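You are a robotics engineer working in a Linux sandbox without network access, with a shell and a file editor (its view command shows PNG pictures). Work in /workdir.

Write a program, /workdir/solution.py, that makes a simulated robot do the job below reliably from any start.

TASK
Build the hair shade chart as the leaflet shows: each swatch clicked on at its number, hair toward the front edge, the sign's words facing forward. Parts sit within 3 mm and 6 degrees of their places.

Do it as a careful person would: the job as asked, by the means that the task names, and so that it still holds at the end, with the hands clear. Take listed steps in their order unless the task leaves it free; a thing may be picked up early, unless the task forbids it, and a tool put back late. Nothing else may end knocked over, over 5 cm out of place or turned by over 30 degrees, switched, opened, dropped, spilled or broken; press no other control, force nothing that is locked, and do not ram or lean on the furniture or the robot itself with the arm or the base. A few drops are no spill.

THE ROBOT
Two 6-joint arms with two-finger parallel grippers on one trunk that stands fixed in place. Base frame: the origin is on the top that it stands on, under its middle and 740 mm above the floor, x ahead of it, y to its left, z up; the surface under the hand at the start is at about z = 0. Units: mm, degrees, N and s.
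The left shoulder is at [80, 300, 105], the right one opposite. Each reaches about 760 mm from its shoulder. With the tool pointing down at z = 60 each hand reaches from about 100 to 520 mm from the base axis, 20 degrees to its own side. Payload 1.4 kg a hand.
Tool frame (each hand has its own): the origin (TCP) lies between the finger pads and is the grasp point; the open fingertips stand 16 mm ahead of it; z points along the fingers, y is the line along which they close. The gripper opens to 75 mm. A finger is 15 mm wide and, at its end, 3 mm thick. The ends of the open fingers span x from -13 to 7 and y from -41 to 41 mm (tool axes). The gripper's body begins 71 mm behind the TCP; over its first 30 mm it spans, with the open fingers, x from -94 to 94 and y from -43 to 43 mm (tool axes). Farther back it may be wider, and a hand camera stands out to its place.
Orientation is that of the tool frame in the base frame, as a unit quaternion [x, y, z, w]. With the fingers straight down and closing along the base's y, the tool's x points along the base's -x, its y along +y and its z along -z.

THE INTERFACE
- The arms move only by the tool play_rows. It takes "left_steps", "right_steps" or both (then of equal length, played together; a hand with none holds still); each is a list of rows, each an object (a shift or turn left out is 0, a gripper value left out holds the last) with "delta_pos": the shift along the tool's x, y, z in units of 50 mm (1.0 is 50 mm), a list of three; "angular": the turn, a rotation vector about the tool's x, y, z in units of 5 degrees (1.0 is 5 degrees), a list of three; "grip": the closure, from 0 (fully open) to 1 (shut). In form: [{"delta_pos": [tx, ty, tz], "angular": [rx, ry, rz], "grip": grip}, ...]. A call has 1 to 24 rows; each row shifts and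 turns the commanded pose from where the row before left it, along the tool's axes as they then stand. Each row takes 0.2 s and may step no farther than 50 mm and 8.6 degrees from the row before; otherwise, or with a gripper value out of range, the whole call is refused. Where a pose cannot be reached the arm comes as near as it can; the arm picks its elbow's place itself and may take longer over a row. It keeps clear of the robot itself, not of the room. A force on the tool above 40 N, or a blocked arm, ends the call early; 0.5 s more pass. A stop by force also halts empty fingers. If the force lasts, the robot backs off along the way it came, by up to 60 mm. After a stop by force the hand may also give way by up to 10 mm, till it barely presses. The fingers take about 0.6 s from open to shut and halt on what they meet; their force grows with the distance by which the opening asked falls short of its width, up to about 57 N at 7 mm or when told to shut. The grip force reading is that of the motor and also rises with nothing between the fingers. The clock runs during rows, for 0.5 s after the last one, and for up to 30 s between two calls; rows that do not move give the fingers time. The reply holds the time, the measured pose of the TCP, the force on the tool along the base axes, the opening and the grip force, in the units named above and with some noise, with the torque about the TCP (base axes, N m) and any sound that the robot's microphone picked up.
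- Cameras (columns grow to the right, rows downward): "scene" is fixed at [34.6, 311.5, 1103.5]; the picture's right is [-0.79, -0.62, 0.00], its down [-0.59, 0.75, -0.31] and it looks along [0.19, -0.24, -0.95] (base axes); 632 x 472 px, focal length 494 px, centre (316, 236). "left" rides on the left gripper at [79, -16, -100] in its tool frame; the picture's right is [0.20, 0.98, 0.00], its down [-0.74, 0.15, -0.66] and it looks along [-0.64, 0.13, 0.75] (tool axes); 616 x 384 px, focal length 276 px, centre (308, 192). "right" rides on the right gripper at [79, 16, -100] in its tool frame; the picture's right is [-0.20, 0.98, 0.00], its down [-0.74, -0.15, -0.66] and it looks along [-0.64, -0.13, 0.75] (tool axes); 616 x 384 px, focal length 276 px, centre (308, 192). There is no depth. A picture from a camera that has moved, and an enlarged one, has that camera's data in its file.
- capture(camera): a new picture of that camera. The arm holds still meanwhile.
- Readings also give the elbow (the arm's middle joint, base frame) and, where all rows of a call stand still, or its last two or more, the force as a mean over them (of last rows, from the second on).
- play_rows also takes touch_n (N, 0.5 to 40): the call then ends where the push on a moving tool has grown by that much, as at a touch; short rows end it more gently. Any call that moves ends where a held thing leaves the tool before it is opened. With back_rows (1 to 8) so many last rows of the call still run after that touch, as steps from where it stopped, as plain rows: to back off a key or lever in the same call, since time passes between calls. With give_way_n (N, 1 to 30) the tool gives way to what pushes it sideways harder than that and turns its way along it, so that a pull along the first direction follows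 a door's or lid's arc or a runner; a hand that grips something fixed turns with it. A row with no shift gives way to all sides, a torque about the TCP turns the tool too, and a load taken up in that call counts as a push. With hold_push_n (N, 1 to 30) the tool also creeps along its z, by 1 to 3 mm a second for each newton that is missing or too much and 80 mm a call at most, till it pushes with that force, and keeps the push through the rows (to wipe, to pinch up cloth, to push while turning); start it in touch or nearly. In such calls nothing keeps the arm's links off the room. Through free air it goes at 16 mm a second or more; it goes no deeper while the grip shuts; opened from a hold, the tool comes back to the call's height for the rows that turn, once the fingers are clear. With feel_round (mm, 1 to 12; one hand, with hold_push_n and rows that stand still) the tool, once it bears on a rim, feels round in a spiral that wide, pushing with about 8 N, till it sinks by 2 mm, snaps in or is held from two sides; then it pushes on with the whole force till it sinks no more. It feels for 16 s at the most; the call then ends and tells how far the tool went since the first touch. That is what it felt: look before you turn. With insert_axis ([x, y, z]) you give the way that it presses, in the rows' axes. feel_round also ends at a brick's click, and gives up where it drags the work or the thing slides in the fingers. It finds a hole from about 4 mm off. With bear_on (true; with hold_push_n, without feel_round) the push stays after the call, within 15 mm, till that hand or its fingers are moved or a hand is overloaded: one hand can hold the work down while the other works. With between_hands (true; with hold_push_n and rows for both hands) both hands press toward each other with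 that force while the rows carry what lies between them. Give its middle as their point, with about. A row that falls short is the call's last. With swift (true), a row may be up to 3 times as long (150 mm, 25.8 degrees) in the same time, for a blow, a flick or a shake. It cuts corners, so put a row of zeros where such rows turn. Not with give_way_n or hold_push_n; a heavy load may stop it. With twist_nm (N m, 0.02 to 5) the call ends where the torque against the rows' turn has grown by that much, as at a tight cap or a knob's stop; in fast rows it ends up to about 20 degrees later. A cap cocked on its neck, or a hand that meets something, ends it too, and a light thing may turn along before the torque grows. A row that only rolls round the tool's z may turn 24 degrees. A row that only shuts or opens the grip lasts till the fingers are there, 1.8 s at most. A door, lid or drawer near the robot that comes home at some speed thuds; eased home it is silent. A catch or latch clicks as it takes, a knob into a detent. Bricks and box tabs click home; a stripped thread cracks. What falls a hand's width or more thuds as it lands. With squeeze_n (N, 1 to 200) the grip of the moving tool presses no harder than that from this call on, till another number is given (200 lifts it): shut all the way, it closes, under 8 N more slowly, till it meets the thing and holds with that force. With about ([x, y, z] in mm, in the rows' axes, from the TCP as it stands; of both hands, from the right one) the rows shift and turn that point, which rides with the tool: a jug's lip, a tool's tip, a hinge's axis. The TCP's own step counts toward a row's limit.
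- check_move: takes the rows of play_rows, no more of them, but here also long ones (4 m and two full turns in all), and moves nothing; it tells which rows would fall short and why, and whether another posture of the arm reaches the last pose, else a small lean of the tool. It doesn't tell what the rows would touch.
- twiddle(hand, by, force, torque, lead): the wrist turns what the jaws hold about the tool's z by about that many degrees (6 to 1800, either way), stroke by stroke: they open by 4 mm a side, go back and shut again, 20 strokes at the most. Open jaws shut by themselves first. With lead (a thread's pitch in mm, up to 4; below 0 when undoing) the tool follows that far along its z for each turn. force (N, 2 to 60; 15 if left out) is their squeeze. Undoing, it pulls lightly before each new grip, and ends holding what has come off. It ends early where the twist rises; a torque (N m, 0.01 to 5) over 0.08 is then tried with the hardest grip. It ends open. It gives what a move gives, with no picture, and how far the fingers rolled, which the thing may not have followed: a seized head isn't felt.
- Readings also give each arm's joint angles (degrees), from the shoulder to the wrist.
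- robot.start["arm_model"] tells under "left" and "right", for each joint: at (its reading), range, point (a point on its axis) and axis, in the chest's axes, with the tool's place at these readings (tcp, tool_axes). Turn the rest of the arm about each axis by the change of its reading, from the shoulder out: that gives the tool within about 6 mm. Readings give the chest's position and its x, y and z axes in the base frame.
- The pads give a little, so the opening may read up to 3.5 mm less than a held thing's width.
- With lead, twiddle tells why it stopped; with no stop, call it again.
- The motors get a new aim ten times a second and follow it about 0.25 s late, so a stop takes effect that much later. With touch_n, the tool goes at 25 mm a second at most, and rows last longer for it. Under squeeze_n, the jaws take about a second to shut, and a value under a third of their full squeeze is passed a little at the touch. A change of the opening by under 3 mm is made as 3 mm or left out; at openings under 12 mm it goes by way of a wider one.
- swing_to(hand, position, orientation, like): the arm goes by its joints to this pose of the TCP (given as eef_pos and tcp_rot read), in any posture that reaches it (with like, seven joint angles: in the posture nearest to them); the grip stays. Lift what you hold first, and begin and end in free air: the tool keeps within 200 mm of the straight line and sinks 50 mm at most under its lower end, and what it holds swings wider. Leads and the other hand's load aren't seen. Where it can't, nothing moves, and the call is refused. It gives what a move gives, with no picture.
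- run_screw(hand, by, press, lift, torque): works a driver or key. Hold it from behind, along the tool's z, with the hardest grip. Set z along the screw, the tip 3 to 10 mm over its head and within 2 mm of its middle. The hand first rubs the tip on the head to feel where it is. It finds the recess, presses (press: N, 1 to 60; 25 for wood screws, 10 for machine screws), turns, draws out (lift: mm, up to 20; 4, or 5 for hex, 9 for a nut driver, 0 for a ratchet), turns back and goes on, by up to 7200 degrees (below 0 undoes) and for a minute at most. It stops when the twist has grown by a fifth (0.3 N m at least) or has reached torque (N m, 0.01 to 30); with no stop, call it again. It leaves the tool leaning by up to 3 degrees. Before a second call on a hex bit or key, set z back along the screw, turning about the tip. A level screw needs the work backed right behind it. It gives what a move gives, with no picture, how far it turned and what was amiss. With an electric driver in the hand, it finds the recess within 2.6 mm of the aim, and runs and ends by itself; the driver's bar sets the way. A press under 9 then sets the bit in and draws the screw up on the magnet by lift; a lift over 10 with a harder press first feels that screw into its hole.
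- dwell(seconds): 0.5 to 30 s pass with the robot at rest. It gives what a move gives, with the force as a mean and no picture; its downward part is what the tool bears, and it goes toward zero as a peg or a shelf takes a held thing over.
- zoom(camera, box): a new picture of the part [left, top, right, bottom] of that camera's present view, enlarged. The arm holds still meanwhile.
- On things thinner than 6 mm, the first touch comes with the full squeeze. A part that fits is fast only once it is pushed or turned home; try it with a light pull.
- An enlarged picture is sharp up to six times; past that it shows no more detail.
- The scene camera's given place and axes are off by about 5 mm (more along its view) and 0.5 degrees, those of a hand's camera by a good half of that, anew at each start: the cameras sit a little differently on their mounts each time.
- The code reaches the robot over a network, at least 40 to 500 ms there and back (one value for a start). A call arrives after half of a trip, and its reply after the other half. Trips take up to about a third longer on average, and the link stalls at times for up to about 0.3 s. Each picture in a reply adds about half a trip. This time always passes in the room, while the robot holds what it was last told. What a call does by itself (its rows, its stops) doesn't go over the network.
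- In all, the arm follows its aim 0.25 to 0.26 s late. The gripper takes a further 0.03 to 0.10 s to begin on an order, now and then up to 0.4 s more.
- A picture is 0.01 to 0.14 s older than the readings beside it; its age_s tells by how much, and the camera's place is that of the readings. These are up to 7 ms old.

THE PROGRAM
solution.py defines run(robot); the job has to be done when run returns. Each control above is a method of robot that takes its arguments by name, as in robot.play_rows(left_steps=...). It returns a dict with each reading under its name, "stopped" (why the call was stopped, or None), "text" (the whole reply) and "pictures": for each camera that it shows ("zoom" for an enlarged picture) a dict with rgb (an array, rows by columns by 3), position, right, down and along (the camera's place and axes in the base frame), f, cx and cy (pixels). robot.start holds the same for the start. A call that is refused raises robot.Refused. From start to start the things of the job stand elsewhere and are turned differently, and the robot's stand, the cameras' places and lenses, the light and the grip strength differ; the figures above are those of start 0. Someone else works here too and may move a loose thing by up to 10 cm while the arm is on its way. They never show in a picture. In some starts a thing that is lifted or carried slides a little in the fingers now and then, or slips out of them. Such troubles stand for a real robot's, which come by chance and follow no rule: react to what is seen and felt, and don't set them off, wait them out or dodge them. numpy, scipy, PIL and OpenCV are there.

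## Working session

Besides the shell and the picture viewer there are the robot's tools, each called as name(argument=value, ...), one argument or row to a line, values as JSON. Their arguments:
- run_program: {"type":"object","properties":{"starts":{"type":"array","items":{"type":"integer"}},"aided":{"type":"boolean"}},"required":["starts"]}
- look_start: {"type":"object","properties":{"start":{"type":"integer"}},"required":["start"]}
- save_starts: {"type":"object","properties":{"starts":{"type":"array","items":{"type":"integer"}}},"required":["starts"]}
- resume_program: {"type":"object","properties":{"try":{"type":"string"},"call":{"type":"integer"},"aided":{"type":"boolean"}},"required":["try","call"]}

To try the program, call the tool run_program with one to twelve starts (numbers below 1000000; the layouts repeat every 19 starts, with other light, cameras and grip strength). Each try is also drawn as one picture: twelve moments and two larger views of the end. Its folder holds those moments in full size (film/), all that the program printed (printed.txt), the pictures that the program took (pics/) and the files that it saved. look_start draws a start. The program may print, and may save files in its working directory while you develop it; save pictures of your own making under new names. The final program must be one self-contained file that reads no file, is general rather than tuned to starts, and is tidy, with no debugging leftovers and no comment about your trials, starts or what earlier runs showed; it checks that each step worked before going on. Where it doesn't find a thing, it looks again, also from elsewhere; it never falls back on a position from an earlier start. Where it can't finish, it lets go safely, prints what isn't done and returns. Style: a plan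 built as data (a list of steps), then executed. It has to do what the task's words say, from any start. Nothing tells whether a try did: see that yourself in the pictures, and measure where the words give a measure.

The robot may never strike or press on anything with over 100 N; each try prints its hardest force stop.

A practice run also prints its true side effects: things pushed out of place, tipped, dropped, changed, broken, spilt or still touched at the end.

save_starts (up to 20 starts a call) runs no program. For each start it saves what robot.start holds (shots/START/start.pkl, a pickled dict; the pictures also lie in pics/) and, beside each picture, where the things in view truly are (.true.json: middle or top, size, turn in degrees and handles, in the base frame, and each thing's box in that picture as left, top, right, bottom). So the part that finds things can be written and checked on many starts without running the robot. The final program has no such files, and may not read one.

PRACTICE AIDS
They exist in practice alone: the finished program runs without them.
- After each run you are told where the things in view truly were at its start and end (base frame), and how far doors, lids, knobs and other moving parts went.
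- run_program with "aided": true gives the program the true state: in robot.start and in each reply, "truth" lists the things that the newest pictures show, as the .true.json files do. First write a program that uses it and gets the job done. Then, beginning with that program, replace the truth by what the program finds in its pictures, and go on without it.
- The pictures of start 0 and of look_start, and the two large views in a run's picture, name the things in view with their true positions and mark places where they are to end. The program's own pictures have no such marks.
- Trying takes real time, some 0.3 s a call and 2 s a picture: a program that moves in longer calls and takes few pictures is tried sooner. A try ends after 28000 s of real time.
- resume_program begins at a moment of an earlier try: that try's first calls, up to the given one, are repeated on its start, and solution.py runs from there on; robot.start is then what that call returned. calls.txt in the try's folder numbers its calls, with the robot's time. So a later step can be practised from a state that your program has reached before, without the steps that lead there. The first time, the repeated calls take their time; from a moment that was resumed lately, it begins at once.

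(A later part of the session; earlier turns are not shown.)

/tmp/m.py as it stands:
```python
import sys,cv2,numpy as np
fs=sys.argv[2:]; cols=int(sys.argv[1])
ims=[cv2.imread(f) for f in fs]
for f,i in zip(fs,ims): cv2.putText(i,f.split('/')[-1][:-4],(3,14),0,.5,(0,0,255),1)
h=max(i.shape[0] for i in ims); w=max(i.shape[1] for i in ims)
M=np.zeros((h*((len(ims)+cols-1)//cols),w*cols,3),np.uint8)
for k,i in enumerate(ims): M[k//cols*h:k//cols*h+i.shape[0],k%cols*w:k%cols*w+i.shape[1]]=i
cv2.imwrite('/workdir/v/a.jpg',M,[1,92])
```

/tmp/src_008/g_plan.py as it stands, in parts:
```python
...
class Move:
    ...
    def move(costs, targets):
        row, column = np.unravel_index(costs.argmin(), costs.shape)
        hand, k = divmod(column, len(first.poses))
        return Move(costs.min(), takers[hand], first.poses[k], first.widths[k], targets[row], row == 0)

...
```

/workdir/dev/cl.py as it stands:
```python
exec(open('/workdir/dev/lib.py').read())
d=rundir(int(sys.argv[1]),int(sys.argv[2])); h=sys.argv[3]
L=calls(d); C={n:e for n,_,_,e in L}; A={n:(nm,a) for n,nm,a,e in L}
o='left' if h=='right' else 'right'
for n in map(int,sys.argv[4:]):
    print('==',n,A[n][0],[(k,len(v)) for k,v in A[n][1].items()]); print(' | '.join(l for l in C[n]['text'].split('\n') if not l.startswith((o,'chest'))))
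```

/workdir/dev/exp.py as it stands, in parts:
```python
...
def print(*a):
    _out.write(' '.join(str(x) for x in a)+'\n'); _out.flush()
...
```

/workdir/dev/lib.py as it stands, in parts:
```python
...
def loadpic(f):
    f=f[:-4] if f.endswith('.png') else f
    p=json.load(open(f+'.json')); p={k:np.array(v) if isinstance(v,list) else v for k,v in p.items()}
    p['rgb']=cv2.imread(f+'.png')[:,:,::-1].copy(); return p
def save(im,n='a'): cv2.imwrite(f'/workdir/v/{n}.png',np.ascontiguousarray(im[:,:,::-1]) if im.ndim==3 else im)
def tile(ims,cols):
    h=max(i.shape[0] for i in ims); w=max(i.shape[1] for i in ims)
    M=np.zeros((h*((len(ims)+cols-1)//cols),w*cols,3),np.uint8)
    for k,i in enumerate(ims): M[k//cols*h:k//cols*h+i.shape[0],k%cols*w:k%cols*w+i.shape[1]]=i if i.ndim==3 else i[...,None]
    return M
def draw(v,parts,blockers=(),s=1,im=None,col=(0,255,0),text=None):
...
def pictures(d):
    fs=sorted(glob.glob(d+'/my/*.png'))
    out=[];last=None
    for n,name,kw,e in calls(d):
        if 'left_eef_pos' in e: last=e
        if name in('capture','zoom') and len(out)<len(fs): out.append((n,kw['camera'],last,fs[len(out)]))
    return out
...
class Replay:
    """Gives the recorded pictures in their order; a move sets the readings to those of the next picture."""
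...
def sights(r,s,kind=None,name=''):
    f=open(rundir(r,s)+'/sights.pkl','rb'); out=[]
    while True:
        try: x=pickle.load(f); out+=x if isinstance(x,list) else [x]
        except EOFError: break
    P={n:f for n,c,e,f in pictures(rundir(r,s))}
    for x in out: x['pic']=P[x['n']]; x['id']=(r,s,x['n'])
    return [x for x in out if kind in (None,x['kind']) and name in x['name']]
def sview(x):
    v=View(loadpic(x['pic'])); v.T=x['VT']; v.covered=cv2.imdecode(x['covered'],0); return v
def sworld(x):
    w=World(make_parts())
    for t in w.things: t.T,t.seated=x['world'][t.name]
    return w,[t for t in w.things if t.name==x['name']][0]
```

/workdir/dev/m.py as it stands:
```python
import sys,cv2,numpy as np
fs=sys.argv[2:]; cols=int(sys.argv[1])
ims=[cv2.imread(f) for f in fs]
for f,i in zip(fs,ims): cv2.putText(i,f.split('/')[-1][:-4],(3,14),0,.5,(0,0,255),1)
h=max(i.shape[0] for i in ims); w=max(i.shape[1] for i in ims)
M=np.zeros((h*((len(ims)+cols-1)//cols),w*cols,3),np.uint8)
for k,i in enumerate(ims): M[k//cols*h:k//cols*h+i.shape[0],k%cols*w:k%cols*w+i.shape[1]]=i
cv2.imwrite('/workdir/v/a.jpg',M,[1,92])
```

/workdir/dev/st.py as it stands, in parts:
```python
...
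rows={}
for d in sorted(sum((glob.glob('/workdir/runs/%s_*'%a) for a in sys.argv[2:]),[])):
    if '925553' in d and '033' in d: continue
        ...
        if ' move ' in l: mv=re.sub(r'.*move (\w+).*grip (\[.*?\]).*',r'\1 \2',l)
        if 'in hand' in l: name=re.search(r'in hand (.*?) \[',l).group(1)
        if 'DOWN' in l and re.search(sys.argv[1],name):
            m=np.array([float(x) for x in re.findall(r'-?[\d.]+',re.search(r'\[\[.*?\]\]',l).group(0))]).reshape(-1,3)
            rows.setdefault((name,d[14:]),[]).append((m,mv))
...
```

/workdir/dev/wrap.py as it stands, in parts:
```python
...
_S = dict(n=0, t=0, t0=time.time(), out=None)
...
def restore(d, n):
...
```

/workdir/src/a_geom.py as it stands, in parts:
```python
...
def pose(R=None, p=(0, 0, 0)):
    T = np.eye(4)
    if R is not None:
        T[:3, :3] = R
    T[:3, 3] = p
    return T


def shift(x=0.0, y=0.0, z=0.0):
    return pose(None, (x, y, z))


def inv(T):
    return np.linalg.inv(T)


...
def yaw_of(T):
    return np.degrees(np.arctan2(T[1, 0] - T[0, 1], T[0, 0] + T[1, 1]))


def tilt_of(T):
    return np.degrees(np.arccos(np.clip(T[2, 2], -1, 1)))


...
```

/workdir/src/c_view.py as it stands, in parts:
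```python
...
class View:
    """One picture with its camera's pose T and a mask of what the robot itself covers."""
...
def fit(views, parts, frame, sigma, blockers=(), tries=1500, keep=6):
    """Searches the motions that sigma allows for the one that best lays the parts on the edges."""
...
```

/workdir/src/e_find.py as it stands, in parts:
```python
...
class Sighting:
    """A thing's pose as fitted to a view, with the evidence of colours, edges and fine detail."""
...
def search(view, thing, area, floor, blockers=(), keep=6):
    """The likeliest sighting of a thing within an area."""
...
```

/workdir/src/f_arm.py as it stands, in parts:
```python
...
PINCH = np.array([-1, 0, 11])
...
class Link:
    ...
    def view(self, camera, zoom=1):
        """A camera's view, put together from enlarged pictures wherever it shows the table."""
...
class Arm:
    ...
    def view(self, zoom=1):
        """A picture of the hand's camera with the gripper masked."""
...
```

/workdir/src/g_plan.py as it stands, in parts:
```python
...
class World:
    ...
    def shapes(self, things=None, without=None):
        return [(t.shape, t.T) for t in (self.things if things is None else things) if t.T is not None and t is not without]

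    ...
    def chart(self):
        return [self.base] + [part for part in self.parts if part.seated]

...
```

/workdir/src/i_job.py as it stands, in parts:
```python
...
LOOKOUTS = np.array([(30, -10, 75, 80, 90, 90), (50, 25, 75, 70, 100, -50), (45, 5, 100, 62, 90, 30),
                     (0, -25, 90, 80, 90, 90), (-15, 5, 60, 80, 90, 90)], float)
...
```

```bash
cd /workdir; f() { awk "/CHECKPOINT swatch $2/{c++} c>=1" runs/$1/out.txt | grep -v "settle\|confirm\|hunt" | head -$3 | cut -c1-150; }; f 033_start861643 6.4 32; f 033_start319963 B1 28; f 032_start166 V2 24
```

```text
258 559 == CHECKPOINT swatch 6.4 real 840 cpu 81 rss 561
258 559  move right 1.42 True  [320.73 37.45 20.2 ] 0 0 grip [-0.13 0. -0.99] [-4. 0. 9.5]
260 562   look right False [ 0.72 1.01 -0.6 0.04 0.17 0.71] sigma [1.78 1.76 1.51 0.42 0.42 0.41] 0.71 778
260 562   lying swatch 6.4 [-0.02 0.08 0.32 0.02 -0.48 -0.35] [0.8 0.9 0.57]
263 570   width 18.5
266 576   look right True [ 1.54 -0.53 -0.23 0.19 0.02 -0.06] sigma [1.4 1.32 1.29 0.35 0.34 0.33] 0.71 1038
266 576   in hand swatch 6.4 [ 0.12 0.1 0.64 -0.01 -0.68 0.03] [0.19 0.81 0.13]
268 580   look right True [-0.35 -0.71 -0.33 0.01 -0.03 0.1 ] sigma [1.17 1.16 1.15 0.31 0.31 0.3 ] 0.67 1004
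268 580   in hand swatch 6.4 [ 0.54 -0.01 -0.17 0.02 -0.72 -0. ] [0.19 0.81 0.29]
268 580   aim [[-0.34 0.98 4.09]]
271 586   aim [[ 0.01 0.08 -0.03]]
272 589   DOWN [[-0.67 -0.09 3.21]] [-2.9 -1.4 3.5]
274 593   look right True [ 0.87 0.11 -0.32 0.01 -0.01 0.07] sigma [1.08 1.09 1.07 0.29 0.3 0.28] 0.7 964
274 593   in hand swatch 6.4 [ 0.59 -0.01 -0.16 0.02 -0.67 -0. ] [0.19 0.79 0.26]
274 593   aim [[ 0.68 -0.5 -0.52]]
275 596   DOWN [[ 0.46 -0.05 3.26]] [1.3 2.4 4.7]
277 600   look right True [-0.79 -0.72 -0.26 -0.01 0.05 0.14] sigma [1.04 1.04 1.03 0.28 0.28 0.27] 0.71 972
277 600   in hand swatch 6.4 [ 0.59 -0.01 -0.22 0.02 -0.7 -0.01] [0.19 0.79 0.28]
277 600   aim [[-0.53 0.26 0.31]]
278 604   DOWN [[-0.38 0. 3.53]] [-1.4 -0.5 1.5]
280 607   look right True [ 0.09 0.03 -0.16 -0.04 -0.1 0.04] sigma [1. 1.01 1. 0.27 0.27 0.26] 0.7 953
280 607   in hand swatch 6.4 [ 0.56 -0.03 0.04 0.02 -0.39 -0.01] [0.19 0.77 0.24]
280 607   aim [[ 0.51 -1.21 -1.4 ]]
281 610   aim [[-0.54 -1.43 -1.87]]
282 613   aim [[ 0.78 -0.01 -0.36]]
283 616   DOWN [[-0.74 1.14 3.06]] [1.1 0.9 3.8]
285 620   look right True [-0.31 -0.42 -0.27 0. -0. 0.13] sigma [0.98 0.99 0.98 0.26 0.27 0.26] 0.7 957
285 620   in hand swatch 6.4 [ 0.58 -0.02 -0.54 0.03 -0.91 -0.02] [0.18 0.78 0.33]
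285 620   aim [[-0.34 -0. -0.91]]
286 624   DOWN [[-0.68 1.67 3.57]] [1. 0.5 2.5]
288 627   look right True [ 0.31 0.35 -0.09 -0.11 -0.14 0.01] sigma [0.96 0.97 0.97 0.26 0.26 0.25] 0.71 964
288 627   in hand swatch 6.4 [ 0.6 -0.01 -0.2 0.02 -0.66 -0.01] [0.18 0.8 0.27]
352 820 == CHECKPOINT swatch B1 real 1266 cpu 98 rss 549
352 820  move right 0.15 True  [244.29 120.01 20.2 ] -1 0 grip [ 0.26 0. -0.97] [-4. 0. 9.5]
355 827   look right False [ 0.26 0.2 -0.18 -0.06 -0.02 -0.03] sigma [1.28 1.28 1.22 0.33 0.33 0.32] 0.77 882
355 827   lying swatch B1 [-0.34 0.12 0.32 -0.35 -0.68 -0.59] [0.77 0.87 0.53]
357 833   width 18.5
360 839   look right True [ 0.29 1.55 -0.48 0.37 -0.04 0.17] sigma [1.24 1.24 1.21 0.32 0.32 0.31] 0.66 1098
360 839   in hand swatch B1 [ 1.79 0.5 0.37 -0.01 -1.11 0.23] [0.14 0.81 0.4 ]
362 844   look right True [-1.22 0.17 0.07 0.15 -0.03 0.19] sigma [1.1 1.11 1.1 0.29 0.29 0.28] 0.66 998
362 844   in hand swatch B1 [ 1.98 0.47 0.45 0.02 -1.05 0.19] [0.13 0.82 0.45]
362 844   aim [[-2.87 1.1 -1.08]]
363 847   aim [[-2.68 -0.68 -1.67]]
364 850   aim [[-2.51 -0.73 -1.37]]
365 852   aim [[-2.02 -0.61 -0.26]]
367 858   DOWN [[-3.6 0.91 5.93]] [-1. -0.5 2.5]
369 862   look right True [-1.47 -0.09 0.38 0.28 -0.13 0.21] sigma [1.04 1.05 1.04 0.28 0.28 0.27] 0.66 1022
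369 862   in hand swatch B1 [ 1.84 0.47 0.29 0.02 -1.43 0.18] [0.14 0.79 0.44]
369 862   aim [[-2.65 1.96 2.43]]
370 866   aim [[-2.58 1.61 0.8 ]]
372 869   aim [[-4.26 1.07 -0.97]]
373 872   aim [[-3.12 0.12 -2.04]]
375 878   DOWN [[-4.42 1.24 5.74]] [-1. -0.5 1.8]
377 882   look right True [-1. -0.21 0.45 0.26 -0.12 0.16] sigma [1.03 1.03 1.03 0.27 0.27 0.27] 0.66 1017
377 882   in hand swatch B1 [ 1.92 0.44 0.62 0.02 -0.64 0.19] [0.13 0.87 0.44]
377 882   aim [[-4.09 0.93 0.53]]
378 885   aim [[-3.84 0.64 -0.38]]
380 889   aim [[-5.83 -0.72 -1.9 ]]
381 892   aim [[-5.56 -0.01 -1.42]]
383 898   DOWN [[-4.17 1.13 5.58]] [-1. 0. 2.4]
354 713 == CHECKPOINT swatch V2 real 1344 cpu 111 rss 599
354 713  move right 0.74 True  [260.12 89.35 20.2 ] -2 0 grip [-0.13 0. -0.99] [-4. 0. 9.5]
357 716   look right False [ 0.58 1.23 -0.61 0.05 0.27 -0.33] sigma [1.18 1.18 1.14 0.31 0.31 0.3 ] 0.71 1021
357 716   lying swatch V2 [-0.35 0.05 0.6 -0.15 -0.25 -0.14] [0.82 0.88 0.62]
359 722   width 18.2
362 727   look right True [ 4.48 0.06 0.46 0.15 0.18 -0.11] sigma [1.5 1.44 1.41 0.37 0.37 0.36] 0.64 1034
362 727   in hand swatch V2 [ 0.18 0.2 -0.14 -0.04 0.04 0.11] [0.21 0.88 0.38]
364 731   look right True [ 0.57 -1.35 -0.05 -0.04 -0.01 -0.07] sigma [1.18 1.17 1.2 0.32 0.33 0.31] 0.64 954
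364 731   in hand swatch V2 [ 0.25 0.16 -0.34 -0.03 0.04 0.09] [0.21 0.79 0.39]
364 731   aim [[-0.61 1.97 0.17]]
365 734   aim [[-0.76 -0.32 -0.51]]
366 737   DOWN [[-0.33 1.08 3.35]] [-1.4 -0.9 1.7]
368 740   look right True [ 0.46 -0.02 -0.08 -0.04 -0.02 -0.1 ] sigma [1.08 1.08 1.11 0.3 0.31 0.28] 0.67 953
368 740   in hand swatch V2 [ 0.23 0.15 0. -0.04 0.43 0.1 ] [0.21 0.83 0.43]
368 740   aim [[ 0.14 -1.16 -1.46]]
369 743   aim [[ 0.66 -0.25 0.07]]
370 746   DOWN [[0.13 0.55 2.76]] [-0.8 0.3 3.9]
372 750   look right True [-0.15 -0.33 -0.22 -0.01 0.12 0.03] sigma [1.04 1.03 1.06 0.28 0.29 0.27] 0.67 977
372 750   in hand swatch V2 [ 0.23 0.15 -0.18 -0.04 0.24 0.1 ] [0.2 0.82 0.41]
372 750   aim [[0.2 1.22 1.41]]
373 753   aim [[-0.17 -0.8 -1.82]]
374 756   DOWN [[0.44 0.76 2.87]] [-0.3 -0.3 3.1]
376 759   look right True [-0.11 -0.23 0.19 0.05 0.14 0.02] sigma [1.01 1. 1.03 0.27 0.28 0.26] 0.64 932
376 759   in hand swatch V2 [ 0.21 0.15 0.01 -0.04 0.4 0.09] [0.2 0.8 0.42]
```

```bash
cd /workdir; cat > /tmp/a.py <<'E'
exec(open('/workdir/dev/lib.py').read())
import re
rows={}
for d in sorted(sum((glob.glob('/workdir/runs/%s_*'%a) for a in ('029','031','032','033')),[])):
    if '925553' in d: continue
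    S={x['n']:x for x in sights(int(d[14:17]),int(d[23:]),'held')}
    for l in open(d+'/out.txt').read().splitlines():
        if ' move ' in l: mv=re.sub(r'.*move (\w+).*grip (\[.*?\]) (\[.*?\]).*',r'\2 \3',l); first=True
        if 'in hand' in l: name=re.search(r'in hand (.*?) \[',l).group(1); n=int(l.split()[0])
        if 'DOWN' in l and 'swatch' in name and first:
            m=np.array([float(x) for x in re.findall(r'-?[\d.]+',re.search(r'\[\[.*?\]\]',l).group(0))]); first=False
            rows.setdefault((int(np.sign(S[n]['tool'][0,0])),mv.replace('-0. ','0. ').replace('[ ','[')),[]).append(m[2])
for k,v in sorted(rows.items()): print(k,len(v),np.sort(v).round(1) if len(v)<25 else np.percentile(v,[0,10,50,80,90,95,100]).round(1))
E
python3 /tmp/a.py; grep "^36[1-9] \|^37[0-9] " runs/033_start319963/out.txt | grep settle | cut -c1-200; python3 dev/cl.py 33 319963 right 365
```

```text
(-1, '[-0.13 0. -0.99] [-4. 0. 9.5]') 3 [2.7 3.2 3.4]
(-1, '[0. 0. -1.] [-4. 0. 9.5]') 3 [0.3 1.4 2.4]
(-1, '[0.13 0. -0.99] [-1. 0. 9.5]') 1 [1.3]
(-1, '[0.13 0. -0.99] [-4. 0. 9.5]') 92 [-1.2 -0.1  0.4  1.   1.2  1.8  4. ]
(-1, '[0.26 0. -0.97] [-4. 0. 9.5]') 91 [-1.  -0.3  0.6  1.4  3.1  3.7  5.9]
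(-1, '[0.38 0. -0.92] [-4. 0. 9.5]') 23 [-0.6  0.1  0.2  0.3  0.5  0.6  0.6  0.6  0.8  0.8  1.   1.   1.   1.1  1.2  1.2  1.5  1.8  3.5  3.8  3.9  4.2  4.3]
(-1, '[0.5 0. -0.87] [-4. 0. 9.5]') 27 [0.  0.4 1.4 3.7 4.4 4.7 5. ]
(1, '[-0.13 0. -0.99] [-4. 0. 9.5]') 4 [-0.5 -0.1 -0.   0.9]
(1, '[0.13 0. -0.99] [-4. 0. 9.5]') 1 [0.1]
(1, '[0.26 0. -0.97] [-4. 0. 9.5]') 3 [0.1 0.2 4.1]
361 844    settle [ 1.43 0.45 0.58 -0.1 0.25 -0.08] [-0.07 -0.02 -0.18 0.17 0.27 0. ] [ 0.06 -0.05 0.02 -0.13 0.01 0.07]
363 847    settle [ 2.84 -0.6 0.97 0.28 0.42 0.01] [-0.16 -0.1 -0.19 -0.19 0.26 -0.26] [ 0.04 -0.06 -0.04 -0.07 0.12 0.07]
364 850    settle [ 2.51 -0.69 0.73 0.17 0.66 -0.09] [-0.02 -0.1 -0.12 -0.22 0.54 -0.03] [-0.02 -0.09 -0.11 -0.14 0.21 -0.03]
365 852    settle [ 1.85 -0.57 -0.24 0.17 0.43 0.02] [-0.06 -0.05 0.04 -0.34 0.32 -0.16] [-0.02 -0.12 -0.15 -0.21 0.53 -0.04]
366 855    settle [ 1.79 -0.38 -0.53 0.04 0.33 -0.07] [-0.09 0.08 -0.12 -0.15 0.28 -0.06] [-0.04 -0.14 -0.14 -0.37 0.68 -0.1 ]
368 862    settle [ 1.45 1.52 -2.49 -0.32 0.12 -0.15] [-0.22 0.07 0.34 -0.2 0.22 -0.03] [-0.08 -0.11 -0.18 -0.43 0.78 -0.11]
370 866    settle [ 2.27 1.45 -1.39 -0.34 0.18 -0.13] [-0.25 0.14 -0.07 0.12 0.28 -0.08] [-0.15 -0.09 -0.02 -0.5 0.86 -0.12]
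371 868    settle [ 2.65 0.75 0.57 0.01 0.63 -0.29] [-0.11 -0.34 0.31 -0.27 0.57 0.11] [-0.24 -0.04 -0.05 -0.46 0.97 -0.15]
373 872    settle [ 3.28 0.14 1.24 0.15 0.62 -0.07] [-0.15 -0.22 -0.06 -0.14 0.5 -0.16] [0. 0. 0. 0. 0. 0.]
374 874    settle [ 2.79 -1.04 -0.31 0.13 0.51 -0.18] [-0.12 0.15 -0.33 -0.17 0.4 -0.01] [-0.05 -0.08 -0.02 -0.05 0.28 -0.06]
376 882    settle [ 3.46 0.79 -1.67 0.14 0.74 -0.19] [-0.23 -0.4 0.88 -0.97 0.6 -0.15] [-0.09 -0.03 -0.18 -0.11 0.5 -0.06]
378 885    settle [ 3.58 0.56 -0.59 -0.08 0.63 -0.26] [-0.22 -0.04 0.01 -0.2 0.59 -0.01] [-0.17 -0.23 0.41 -0.78 0.86 -0.11]
379 888    settle [ 3.64 -0.24 -0.31 -0.1 0.63 -0.38] [-0.18 0.17 -0.43 0.04 0.6 0.15] [-0.25 -0.25 0.42 -0.85 1.22 -0.12]
== 365 play_rows [('right_steps', 9)]
t: 852.4 | right_eef_pos: [242.4, 123.5, 55.1] | right_tcp_rot: [-0.031, 0.993, 0.011, 0.112] | right_wrist_force: [-1.3, 0.3, -0.4] | right_wrist_torque: [-0.01, 0.05, 0.01] | right_gripper_width: 21.1 | right_gripper_force: 52.3 | right_joint angles: [65.9, 43.1, 0.0, 60.0, 70.0, 101.0, 61.7] | right_elbow: [142.2, -117.0, 298.0] | right joints allow a turn about the tool's z of: [50.0, -180.0]
```

```bash
cd /workdir; ls runs/033_start319963/s03[4-9]* runs/033_start319963/s04[0-6]* | tr '\n' ' '; grep "^4[1-6][0-9] " runs/033_start319963/out.txt | grep -v "confirm" | cut -c1-170 | tail -42; python3 dev/m.py 2 runs/033_start319963/s0360* runs/033_start319963/s0369* runs/033_start319963/s0377* runs/033_start319963/s035[0-2]*
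```

```text
runs/033_start319963/s0344_held.jpg runs/033_start319963/s0346_held.jpg runs/033_start319963/s0352_lying.jpg runs/033_start319963/s0355_lying.jpg runs/033_start319963/s0360_held.jpg runs/033_start319963/s0362_held.jpg runs/033_start319963/s0369_held.jpg runs/033_start319963/s0377_held.jpg runs/033_start319963/s0385_held.jpg runs/033_start319963/s0391_held.jpg runs/033_start319963/s0399_held.jpg runs/033_start319963/s0406_held.jpg runs/033_start319963/s0413_held.jpg runs/033_start319963/s0438_survey.jpg runs/033_start319963/s0443_lying.jpg runs/033_start319963/s0448_held.jpg runs/033_start319963/s0450_held.jpg runs/033_start319963/s0456_lying.jpg runs/033_start319963/s0460_lying.jpg runs/033_start319963/s0466_held.jpg runs/033_start319963/s0468_held.jpg 416 983   aim [[0.63 0.55 0.52]]
417 986   DOWN [[-3.69 1. 4.98]] [-0.4 0.8 4.1]
417 986 SETBACK it does not go in
421 995   look right False [-0.1 -1.37 -0.01 -0.09 0.01 0.18] sigma [1.13 1.14 1.11 0.3 0.31 0.29] 0.76 750
438 1013   chart [ 0.13 0.05 0. -0. 0. -0.04] 0.7 2758 [ 0.13 0.05 0. -0. 0. -0.04] 0.7
440 1031 == CHECKPOINT swatch B1 real 1721 cpu 109 rss 549
440 1031  move right 0.74 True  [244.44 120.12 20.2 ] -1 0 grip [ 0.5 0. -0.87] [-4. 0. 9.5]
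443 1035   look right False [ 0.77 1.03 -0.25 0.03 -0.01 -0.17] sigma [1.48 1.49 1.38 0.37 0.38 0.36] 0.73 937
443 1035   lying swatch B1 [-0.64 0.09 0.19 0.17 -0.61 -0.12] [0.74 0.85 0.43]
444 1040    settle [-0.24 0.85 -0.1 -0.06 0.02 -0.03] [-0.14 -0.03 0.09 -0.09 -0. -0.09] [0. 0. 0. 0. 0. 0.]
445 1041   width 18.5
448 1048   look right True [-0.58 0.41 0.36 0.01 0.03 0.05] sigma [1.44 1.4 1.34 0.34 0.36 0.34] 0.68 1168
448 1048   in hand swatch B1 [-0.71 -0.13 -0.03 -0.03 0.71 -0.03] [0.15 0.8 0.22]
449 1052    settle [ 0.19 -0.55 -0.78 0.21 0.13 0.08] [-0.02 -0.06 0.27 -0.49 0.05 -0.23] [-0.05 -0.01 0.03 -0.03 -0. -0.03]
450 1052   look right True [-1.16 -0.4 0.34 0.17 0.06 0.3 ] sigma [1.19 1.2 1.17 0.31 0.32 0.31] 0.64 1062
450 1052   in hand swatch B1 [-0.47 -0.06 -0.4 0.01 0.65 -0.03] [0.14 0.82 0.35]
450 1052   aim [[-1.91 0.07 0.43]]
451 1056    settle [-0.17 -0.38 1.64 0.09 0.02 -0.2 ] [ 0.13 -0.14 -0.08 0.17 0.01 0.29] [-0.05 -0.03 0.13 -0.31 0.02 -0.11]
451 1056   aim [[ 0.97 -0.43 -1.33]]
452 1058    settle [-0.88 0.33 -0.6 -0.1 0.03 -0.03] [ 0.07 0.01 0.2 -0.08 0.07 0.15] [-0.01 -0.08 0.11 -0.25 0.02 0.01]
452 1058   aim [[0.45 0.36 0.96]]
453 1062   DOWN [[0.02 0.4 1.26]] [-1.2 0. 1.6]
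456 1065   look right True [-0.21 -0.25 -0.28 -0.22 -0.01 -0.08] sigma [1.08 1.08 1.08 0.29 0.29 0.28] 0.7 1248
456 1065   lying swatch B1 [ 0.19 0.05 1.42 -1.37 -3.74 -1.13] [0.59 0.82 0.45]
456 1065   RESULT swatch B1 [ 0.75 -0.15 1.44 -1.31 -3.76 -1.13]
457 1069    settle [ 0.35 -0.24 0.75 -0.03 -0.14 0.01] [-0.03 0.11 -0.4 0.35 -0.13 -0. ] [ 0.01 -0.07 0.18 -0.28 0.05 0.06]
458 1073    !! {'heard': 'snap'}
458 1073   pressed 24 True
458 1073 == CHECKPOINT swatch T3 real 1787 cpu 111 rss 549
458 1073  move right 0.15 True  [243.62 68.12 20.2 ] -1 0 grip [ 0.26 0. -0.97] [-4. 0. 9.5]
460 1076   look right False [-0.33 0.38 0.5 0.07 0.01 0.05] sigma [1.16 1.16 1.13 0.3 0.3 0.3 ] 0.68 1792
460 1076   lying swatch T3 [-0.14 -0.09 0.62 0.08 -0.89 -0.58] [0.78 0.84 0.5 ]
461 1081    settle [-0.9 0.87 -1.64 -0.22 0.03 0.01] [ 0.06 0.11 0.35 -0.29 0.19 0.07] [ 0. -0.04 -0.03 -0.11 0. 0.06]
462 1083    settle [-0.09 0.34 -0.1 0.01 -0.1 0.1 ] [-0.1 0.01 0.02 0.02 -0.1 -0.18] [ 0.02 0. 0.14 -0.23 0.07 0.09]
463 1085   width 18.5
466 1090   look right True [ 1.42 0.24 -0.61 -0.18 0.09 -0.25] sigma [1.08 1.08 1.06 0.28 0.29 0.28] 0.72 1248
466 1090   in hand swatch T3 [ 1.17 -0.13 0.48 0.01 -1.08 -0.04] [0.2 0.73 0.11]
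467 1094    settle [ 1. 0.59 -0.85 -0.12 -0.15 0.02] [-0.22 0.17 -0.13 0.09 -0.11 -0.2 ] [-0.01 0.01 0.14 -0.23 0.03 0.02]
468 1094   look right True [ 1.18 0.44 -0.62 0.03 -0.02 -0.14] sigma [1.03 1.04 1.02 0.27 0.27 0.27] 0.72 1159
468 1094   in hand swatch T3 [ 0.6 -0.16 -0.3 -0.02 -0.04 -0.04] [0.19 0.85 0.45]
468 1094   aim [[-0.71 0.39 1.28]]
469 1098   DOWN [[0.62 0.35 1.51]] [0.8 0.2 4.2]
```

View /workdir/v/a.jpg

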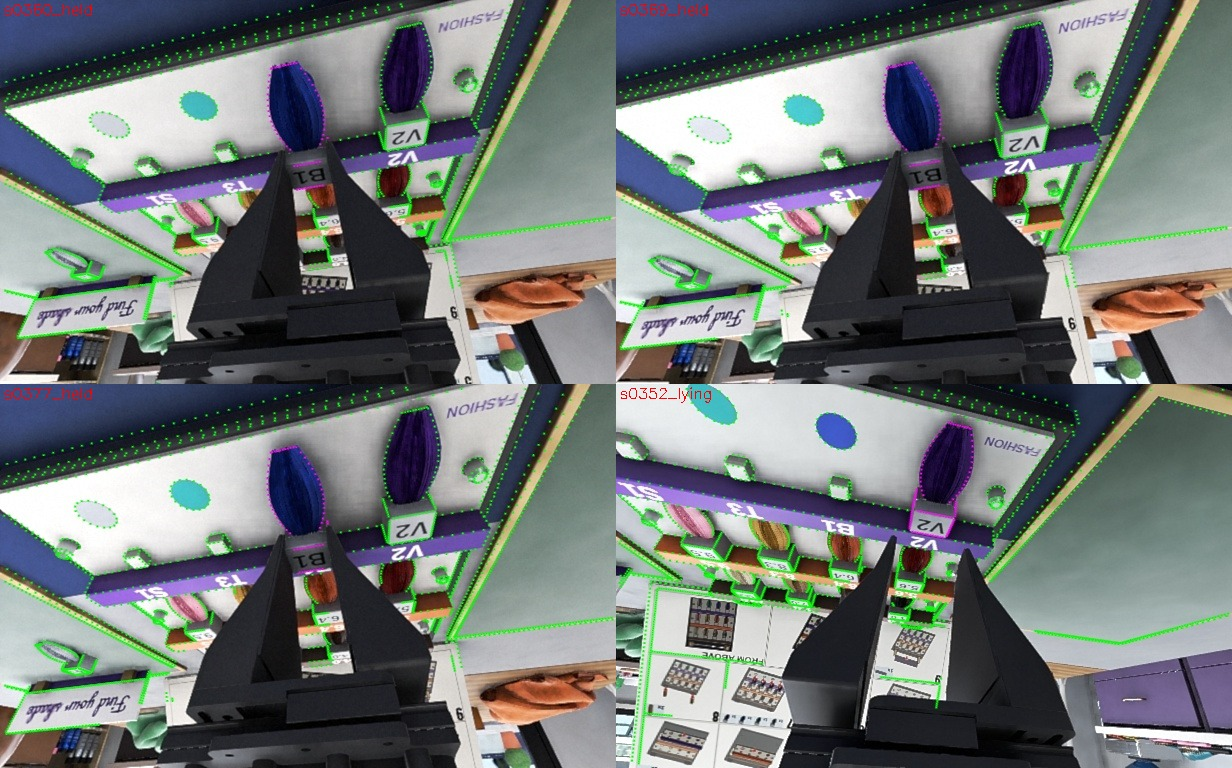

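```bash
cd /workdir; cat > /tmp/a.py <<'E'
exec(open('/workdir/dev/lib.py').read())
ims=[]
for x in sights(33,319963,'held'):
    if x['n'] in (346,362,377,450):
        v=sview(x); w,t=sworld(x); T=x['tool']@x['first']; ax=x['tool']@shift(*PINCH)
        s=Sighting(v,t,T,(1.5,.5,1,.4,1,.4),axes=ax)
        print(x['n'],s.fit.twist,s.edges,[(dx,round(Sighting(v,t,ax@shift(dx)@inv(ax)@T,(.3,.5,1,.4,1,.4),axes=ax).edges,2)) for dx in range(-4,5)])
        im=cv2.resize(v.rgb,None,fx=5,fy=5,interpolation=cv2.INTER_CUBIC); im=np.uint8(255*(im/255)**.6)
        im=draw(v,w.shapes(w.chart()),[(t.shape,s.T)],s=5,im=im); im=draw(v,[(t.shape,s.T)],s=5,im=im,col=(255,0,255))
        ims.append(im[250:1100,1100:1900])
save(tile(ims,2))
E
python3 /tmp/a.py;  grep "^3[89][0-9] \|^4[01][0-9] " runs/033_start319963/out.txt | grep "aim\|DOWN" | cut -c1-200
```

```text
346 [ 0.52  0.24 -0.34  0.02 -0.64  0.1 ] 0.766510546332725 [(-4, np.float64(0.57)), (-3, np.float64(0.58)), (-2, np.float64(0.7)), (-1, np.float64(0.72)), (0, np.float64(0.76)), (1, np.float64(0.76)), (2, np.float64(0.76)), (3, np.float64(0.75)), (4, np.float64(0.7))]
362 [ 1.98  0.47  0.45  0.02 -1.05  0.19] 0.8175538748799045 [(-4, np.float64(0.54)), (-3, np.float64(0.65)), (-2, np.float64(0.66)), (-1, np.float64(0.66)), (0, np.float64(0.77)), (1, np.float64(0.82)), (2, np.float64(0.82)), (3, np.float64(0.81)), (4, np.float64(0.77))]
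377 [ 1.92  0.44  0.62  0.02 -0.64  0.19] 0.8710912020374578 [(-4, np.float64(0.49)), (-3, np.float64(0.61)), (-2, np.float64(0.63)), (-1, np.float64(0.63)), (0, np.float64(0.84)), (1, np.float64(0.87)), (2, np.float64(0.87)), (3, np.float64(0.85)), (4, np.float64(0.68))]
450 [-0.47 -0.06 -0.4   0.01  0.65 -0.03] 0.8181788480818559 [(-4, np.float64(0.64)), (-3, np.float64(0.74)), (-2, np.float64(0.77)), (-1, np.float64(0.81)), (0, np.float64(0.82)), (1, np.float64(0.83)), (2, np.float64(0.66)), (3, np.float64(0.58)), (4, np.float64(0.54))]
380 889   aim [[-5.83 -0.72 -1.9 ]]
381 892   aim [[-5.56 -0.01 -1.42]]
383 898   DOWN [[-4.17 1.13 5.58]] [-1. 0. 2.4]
385 902   aim [[-1.21 -0.56 -0.51]]
386 905   aim [[-0.84 -0.25 -0.22]]
387 908   aim [[-0.84 -0.08 -0.5 ]]
388 910   aim [[-0.8 -0.06 -0.72]]
389 914   DOWN [[-3.94 0.83 5.6 ]] [ 0.1 -0.2 3.3]
391 918   aim [[-2.57 -0.65 0.89]]
392 921   aim [[-2.57 -0.53 -1. ]]
393 924   aim [[-2.35 -0.47 -0.39]]
395 927   aim [[-3.71 0.19 0.66]]
397 933   DOWN [[-4.07 1.19 4.98]] [-0.6 -0.2 3.4]
399 937   aim [[-2.43 -0.49 -0.41]]
400 940   aim [[-2.38 -0.98 -0.11]]
401 943   aim [[-2.08 -0.64 -1.11]]
402 946   aim [[-2.2 -0.97 -0.62]]
404 952   DOWN [[-2.35 -2.18 8.23]] [-2.5 0.7 4.6]
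406 955   aim [[-5.2 -2.19 0.01]]
407 959   aim [[-5.29 -1.93 -0. ]]
408 962   aim [[-5.21 -1.5 -0.5 ]]
409 965   aim [[-5.17 -1.25 -0.41]]
411 971   DOWN [[-3.7 0.83 4.68]] [-1.9 -0.4 2.5]
413 974   aim [[0.73 1.27 1.9 ]]
414 978   aim [[0.6 0.95 2.52]]
415 980   aim [[0.67 0.8 2.23]]
416 983   aim [[0.63 0.55 0.52]]
417 986   DOWN [[-3.69 1. 4.98]] [-0.4 0.8 4.1]
```

View /workdir/v/a.png

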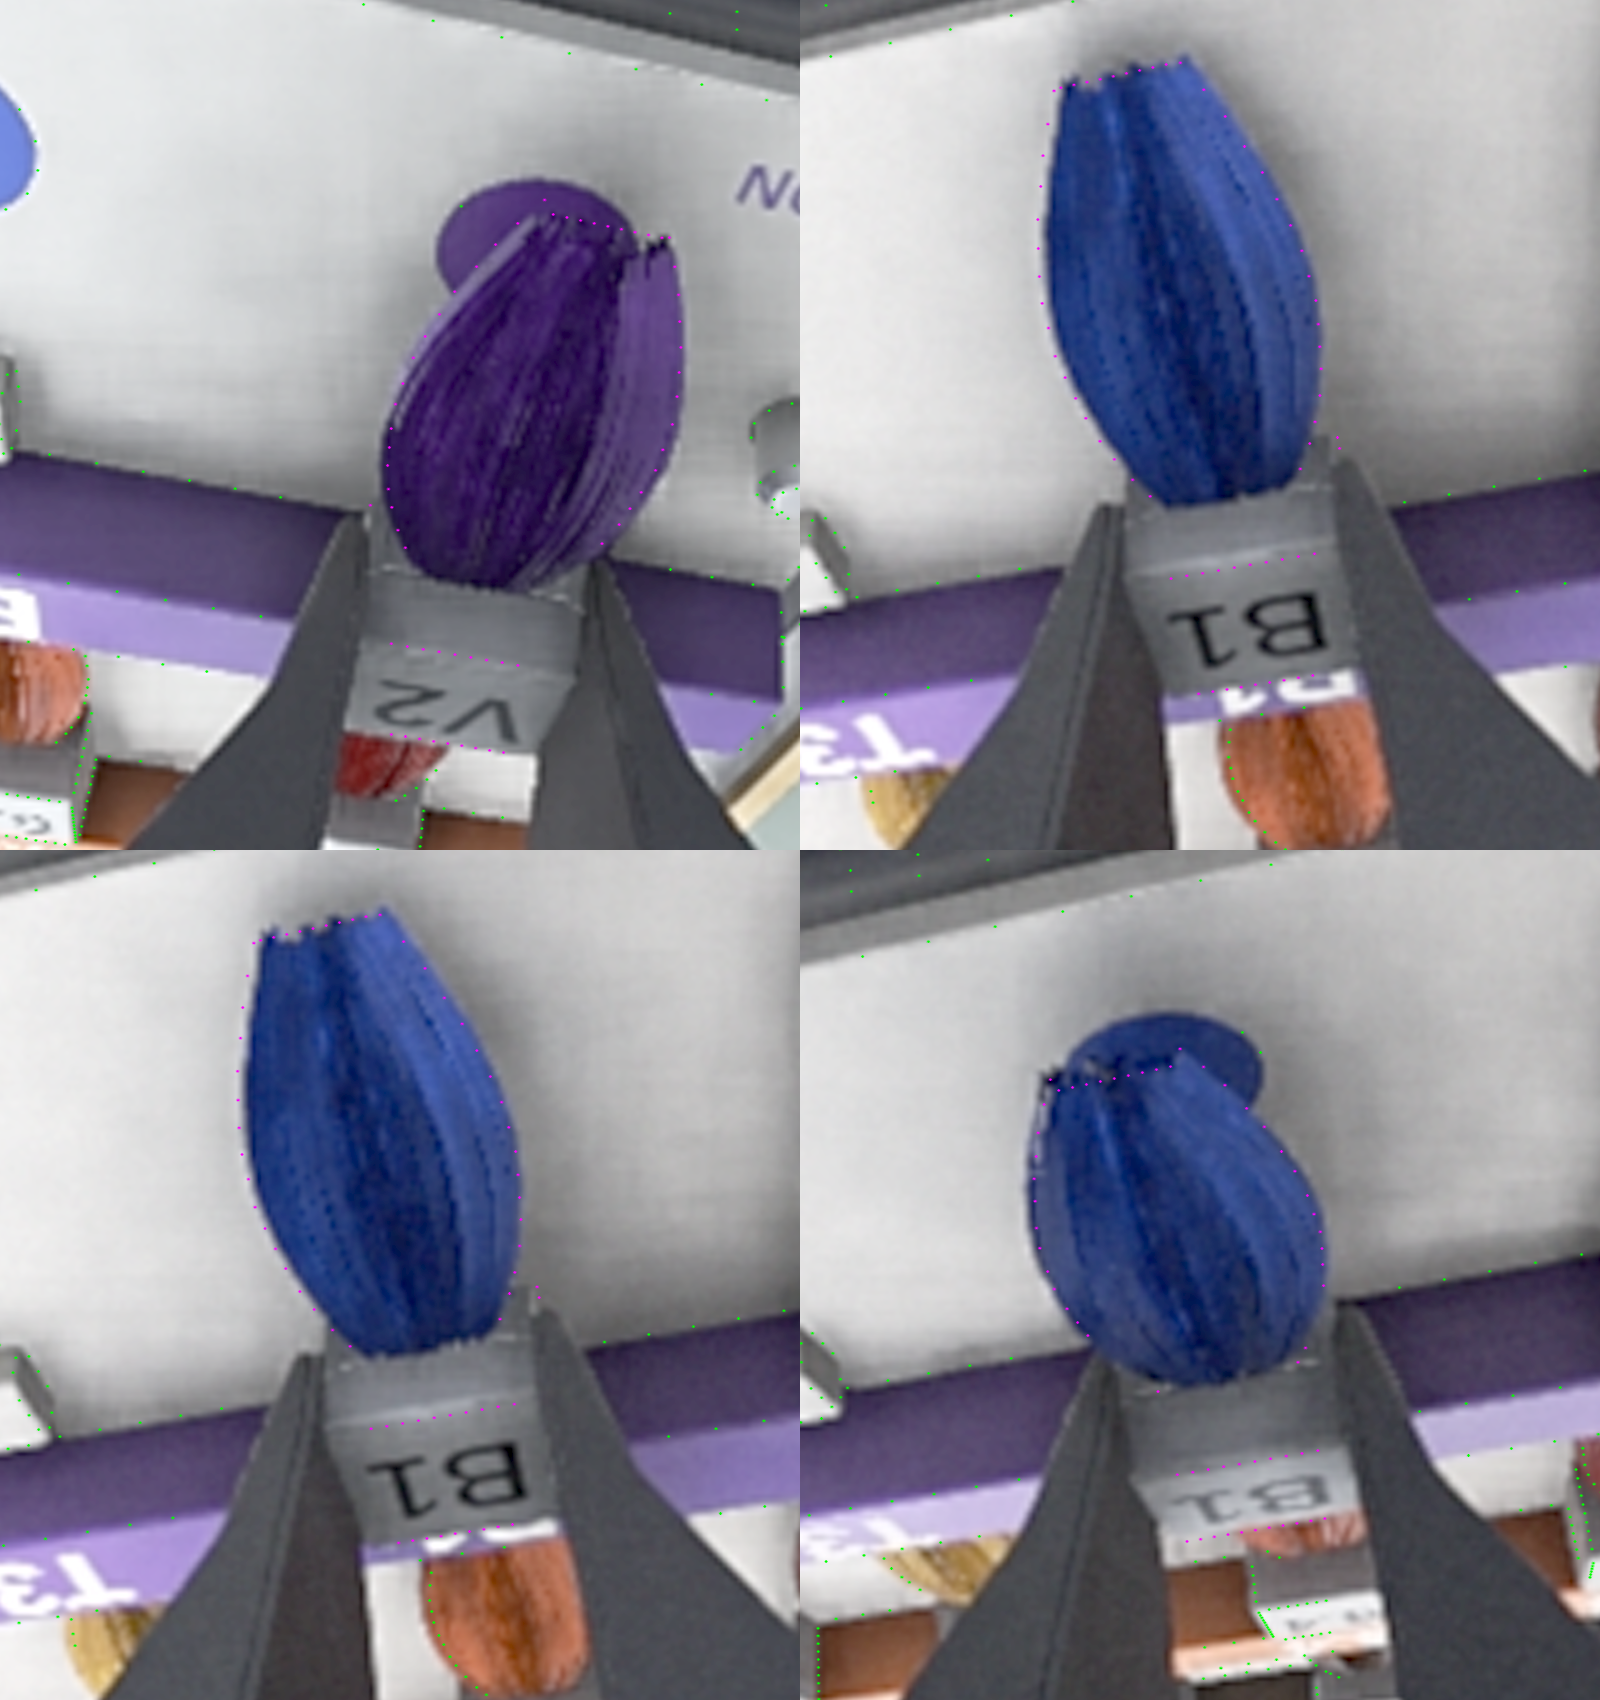

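```bash
cd /workdir; cat > dev/t27.py <<'E'
exec(open('/workdir/dev/lib.py').read())
def note(*a): pass
ds=[d for r in (31,32) for d in sorted(glob.glob('/workdir/runs/%03d_*'%r))]
for d in ds[int(sys.argv[1])::2]:
    R=_S['robot']=Replay(d,0); n=int(sorted(glob.glob(d+'/c0*.pkl'))[0][-8:-4]); b=restore(d,n)
    w=b.world; views=[]; L=w.leaflet
    for arm in b.arms:
        P=[p for p in pictures(d) if p[1]==arm.hand and 'zoom' not in p[3]]
        for k in range(3):
            for p in P:
                b.link.state=p[2]
                if np.abs(arm.q-LOOKOUTS[k]).max()<4: break
            b.link.view=lambda *a: View(loadpic(p[3]))
            arm.fix=np.eye(4); view,tool=arm.view(),arm.tool
            f=fit([view],w.shapes(None,L),tool,(3,3,3,.7,.7,.7),(),1000,3); view.T=inv(f.move)@view.T; views.append(view)
    F=pose(None,L.T[:3,3])
    f=fit(views,[(L.shape,L.T)],F,(3,3,3,1,1.5,1),w.shapes(None,L),3000); T=inv(w.base.T)@f.move@L.T
    g=fit(views+[b.eyes.scene],[(L.shape,L.T)],F,(3,3,3,1,1.5,1),w.shapes(None,L),3000)
    print(d[-10:],f.twist,round(f.score,2),g.twist,round(g.score,2),T[:3,3],round(tilt_of(T),1),round(yaw_of(T),1),flush=True)
if sys.argv[1]=='0': save(tile([draw(v,[(L.shape,L.T)],w.shapes(None,L),s=1.5) for v in views],2))
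E
export OMP_NUM_THREADS=1; time (python3 dev/t27.py 0 > /tmp/o0 & python3 dev/t27.py 1 > /tmp/o1; wait); cat /tmp/o0 /tmp/o1
```

```text
1_start137 [-2.76 -1.38  4.22  0.08  0.41  0.12] 0.67 [-1.87 -1.22  3.53  0.14 -0.12  0.16] 0.66 [193.46 -23.24   5.72] 59.6 4.0
1_start143 [-2.5  -1.42  4.25  0.16  0.11  0.23] 0.62 [-2.38 -0.99  4.09  0.16  0.09  0.16] 0.65 [174.73 -77.31   5.75] 59.9 0.1
1_start151 [-2.34  1.37  4.39  0.01  0.11  0.02] 0.59 [-1.88  1.34  3.92 -0.02 -0.28  0.03] 0.6 [185.   -39.11   5.89] 59.9 -2.2
2_start153 [-0.07 -0.05  0.58  0.56 -1.23  0.15] 0.61 [-2.58 -0.95  4.04  0.15 -0.01  0.21] 0.65 [182.98 -57.56   2.08] 61.2 -2.5
2_start157 [-2.3   0.76  3.92 -0.12 -0.08 -0.2 ] 0.65 [-2.12  0.49  3.68 -0.19 -0.11 -0.15] 0.66 [191.52  49.06   5.42] 60.1 -1.1
2_start160 [-3.58 -2.39  4.81  0.1   0.57  0.07] 0.54 [-2.89 -2.28  4.32  0.17  0.2   0.07] 0.58 [185.14  21.02   6.31] 59.4 1.6
1_start142 [-3.2   0.52  4.46 -0.04  0.53 -0.02] 0.58 [-2.62  0.37  3.72 -0.13  0.12 -0.06] 0.61 [173.89  23.64   5.96] 59.5 2.8
1_start150 [-2.96 -1.79  4.47  0.04  0.26  0.14] 0.58 [-2.15 -1.17  3.89  0.1  -0.08  0.12] 0.6 [203.36 -34.46   5.97] 59.7 2.4
tart440044 [-2.49 -3.94  4.58  0.21  0.45  0.16] 0.64 [-2.34 -1.39  4.05 -0.11 -0.06 -0.14] 0.6 [193.42 -23.42   6.08] 59.6 4.1
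2_start154 [-2.33  1.18  3.68 -0.58  1.17 -0.73] 0.63 [-2.7  -1.15  4.19  0.23  0.16  0.21] 0.67 [202.14 -17.84   5.18] 58.8 0.0
2_start159 [-2.87 -1.22  3.89  0.23  0.22  0.37] 0.68 [-2.58 -0.62  3.6   0.28  0.18  0.25] 0.69 [ 175.3  -112.56    5.39] 59.8 2.9
2_start166 [-3.25 -2.97  4.87  0.15  0.36  0.52] 0.56 [-2.29 -0.2   4.17 -0.14  0.06  0.17] 0.58 [179.96  41.11   6.37] 59.6 1.0
real	0m35.293s
user	1m6.105s
sys	0m1.158s
```

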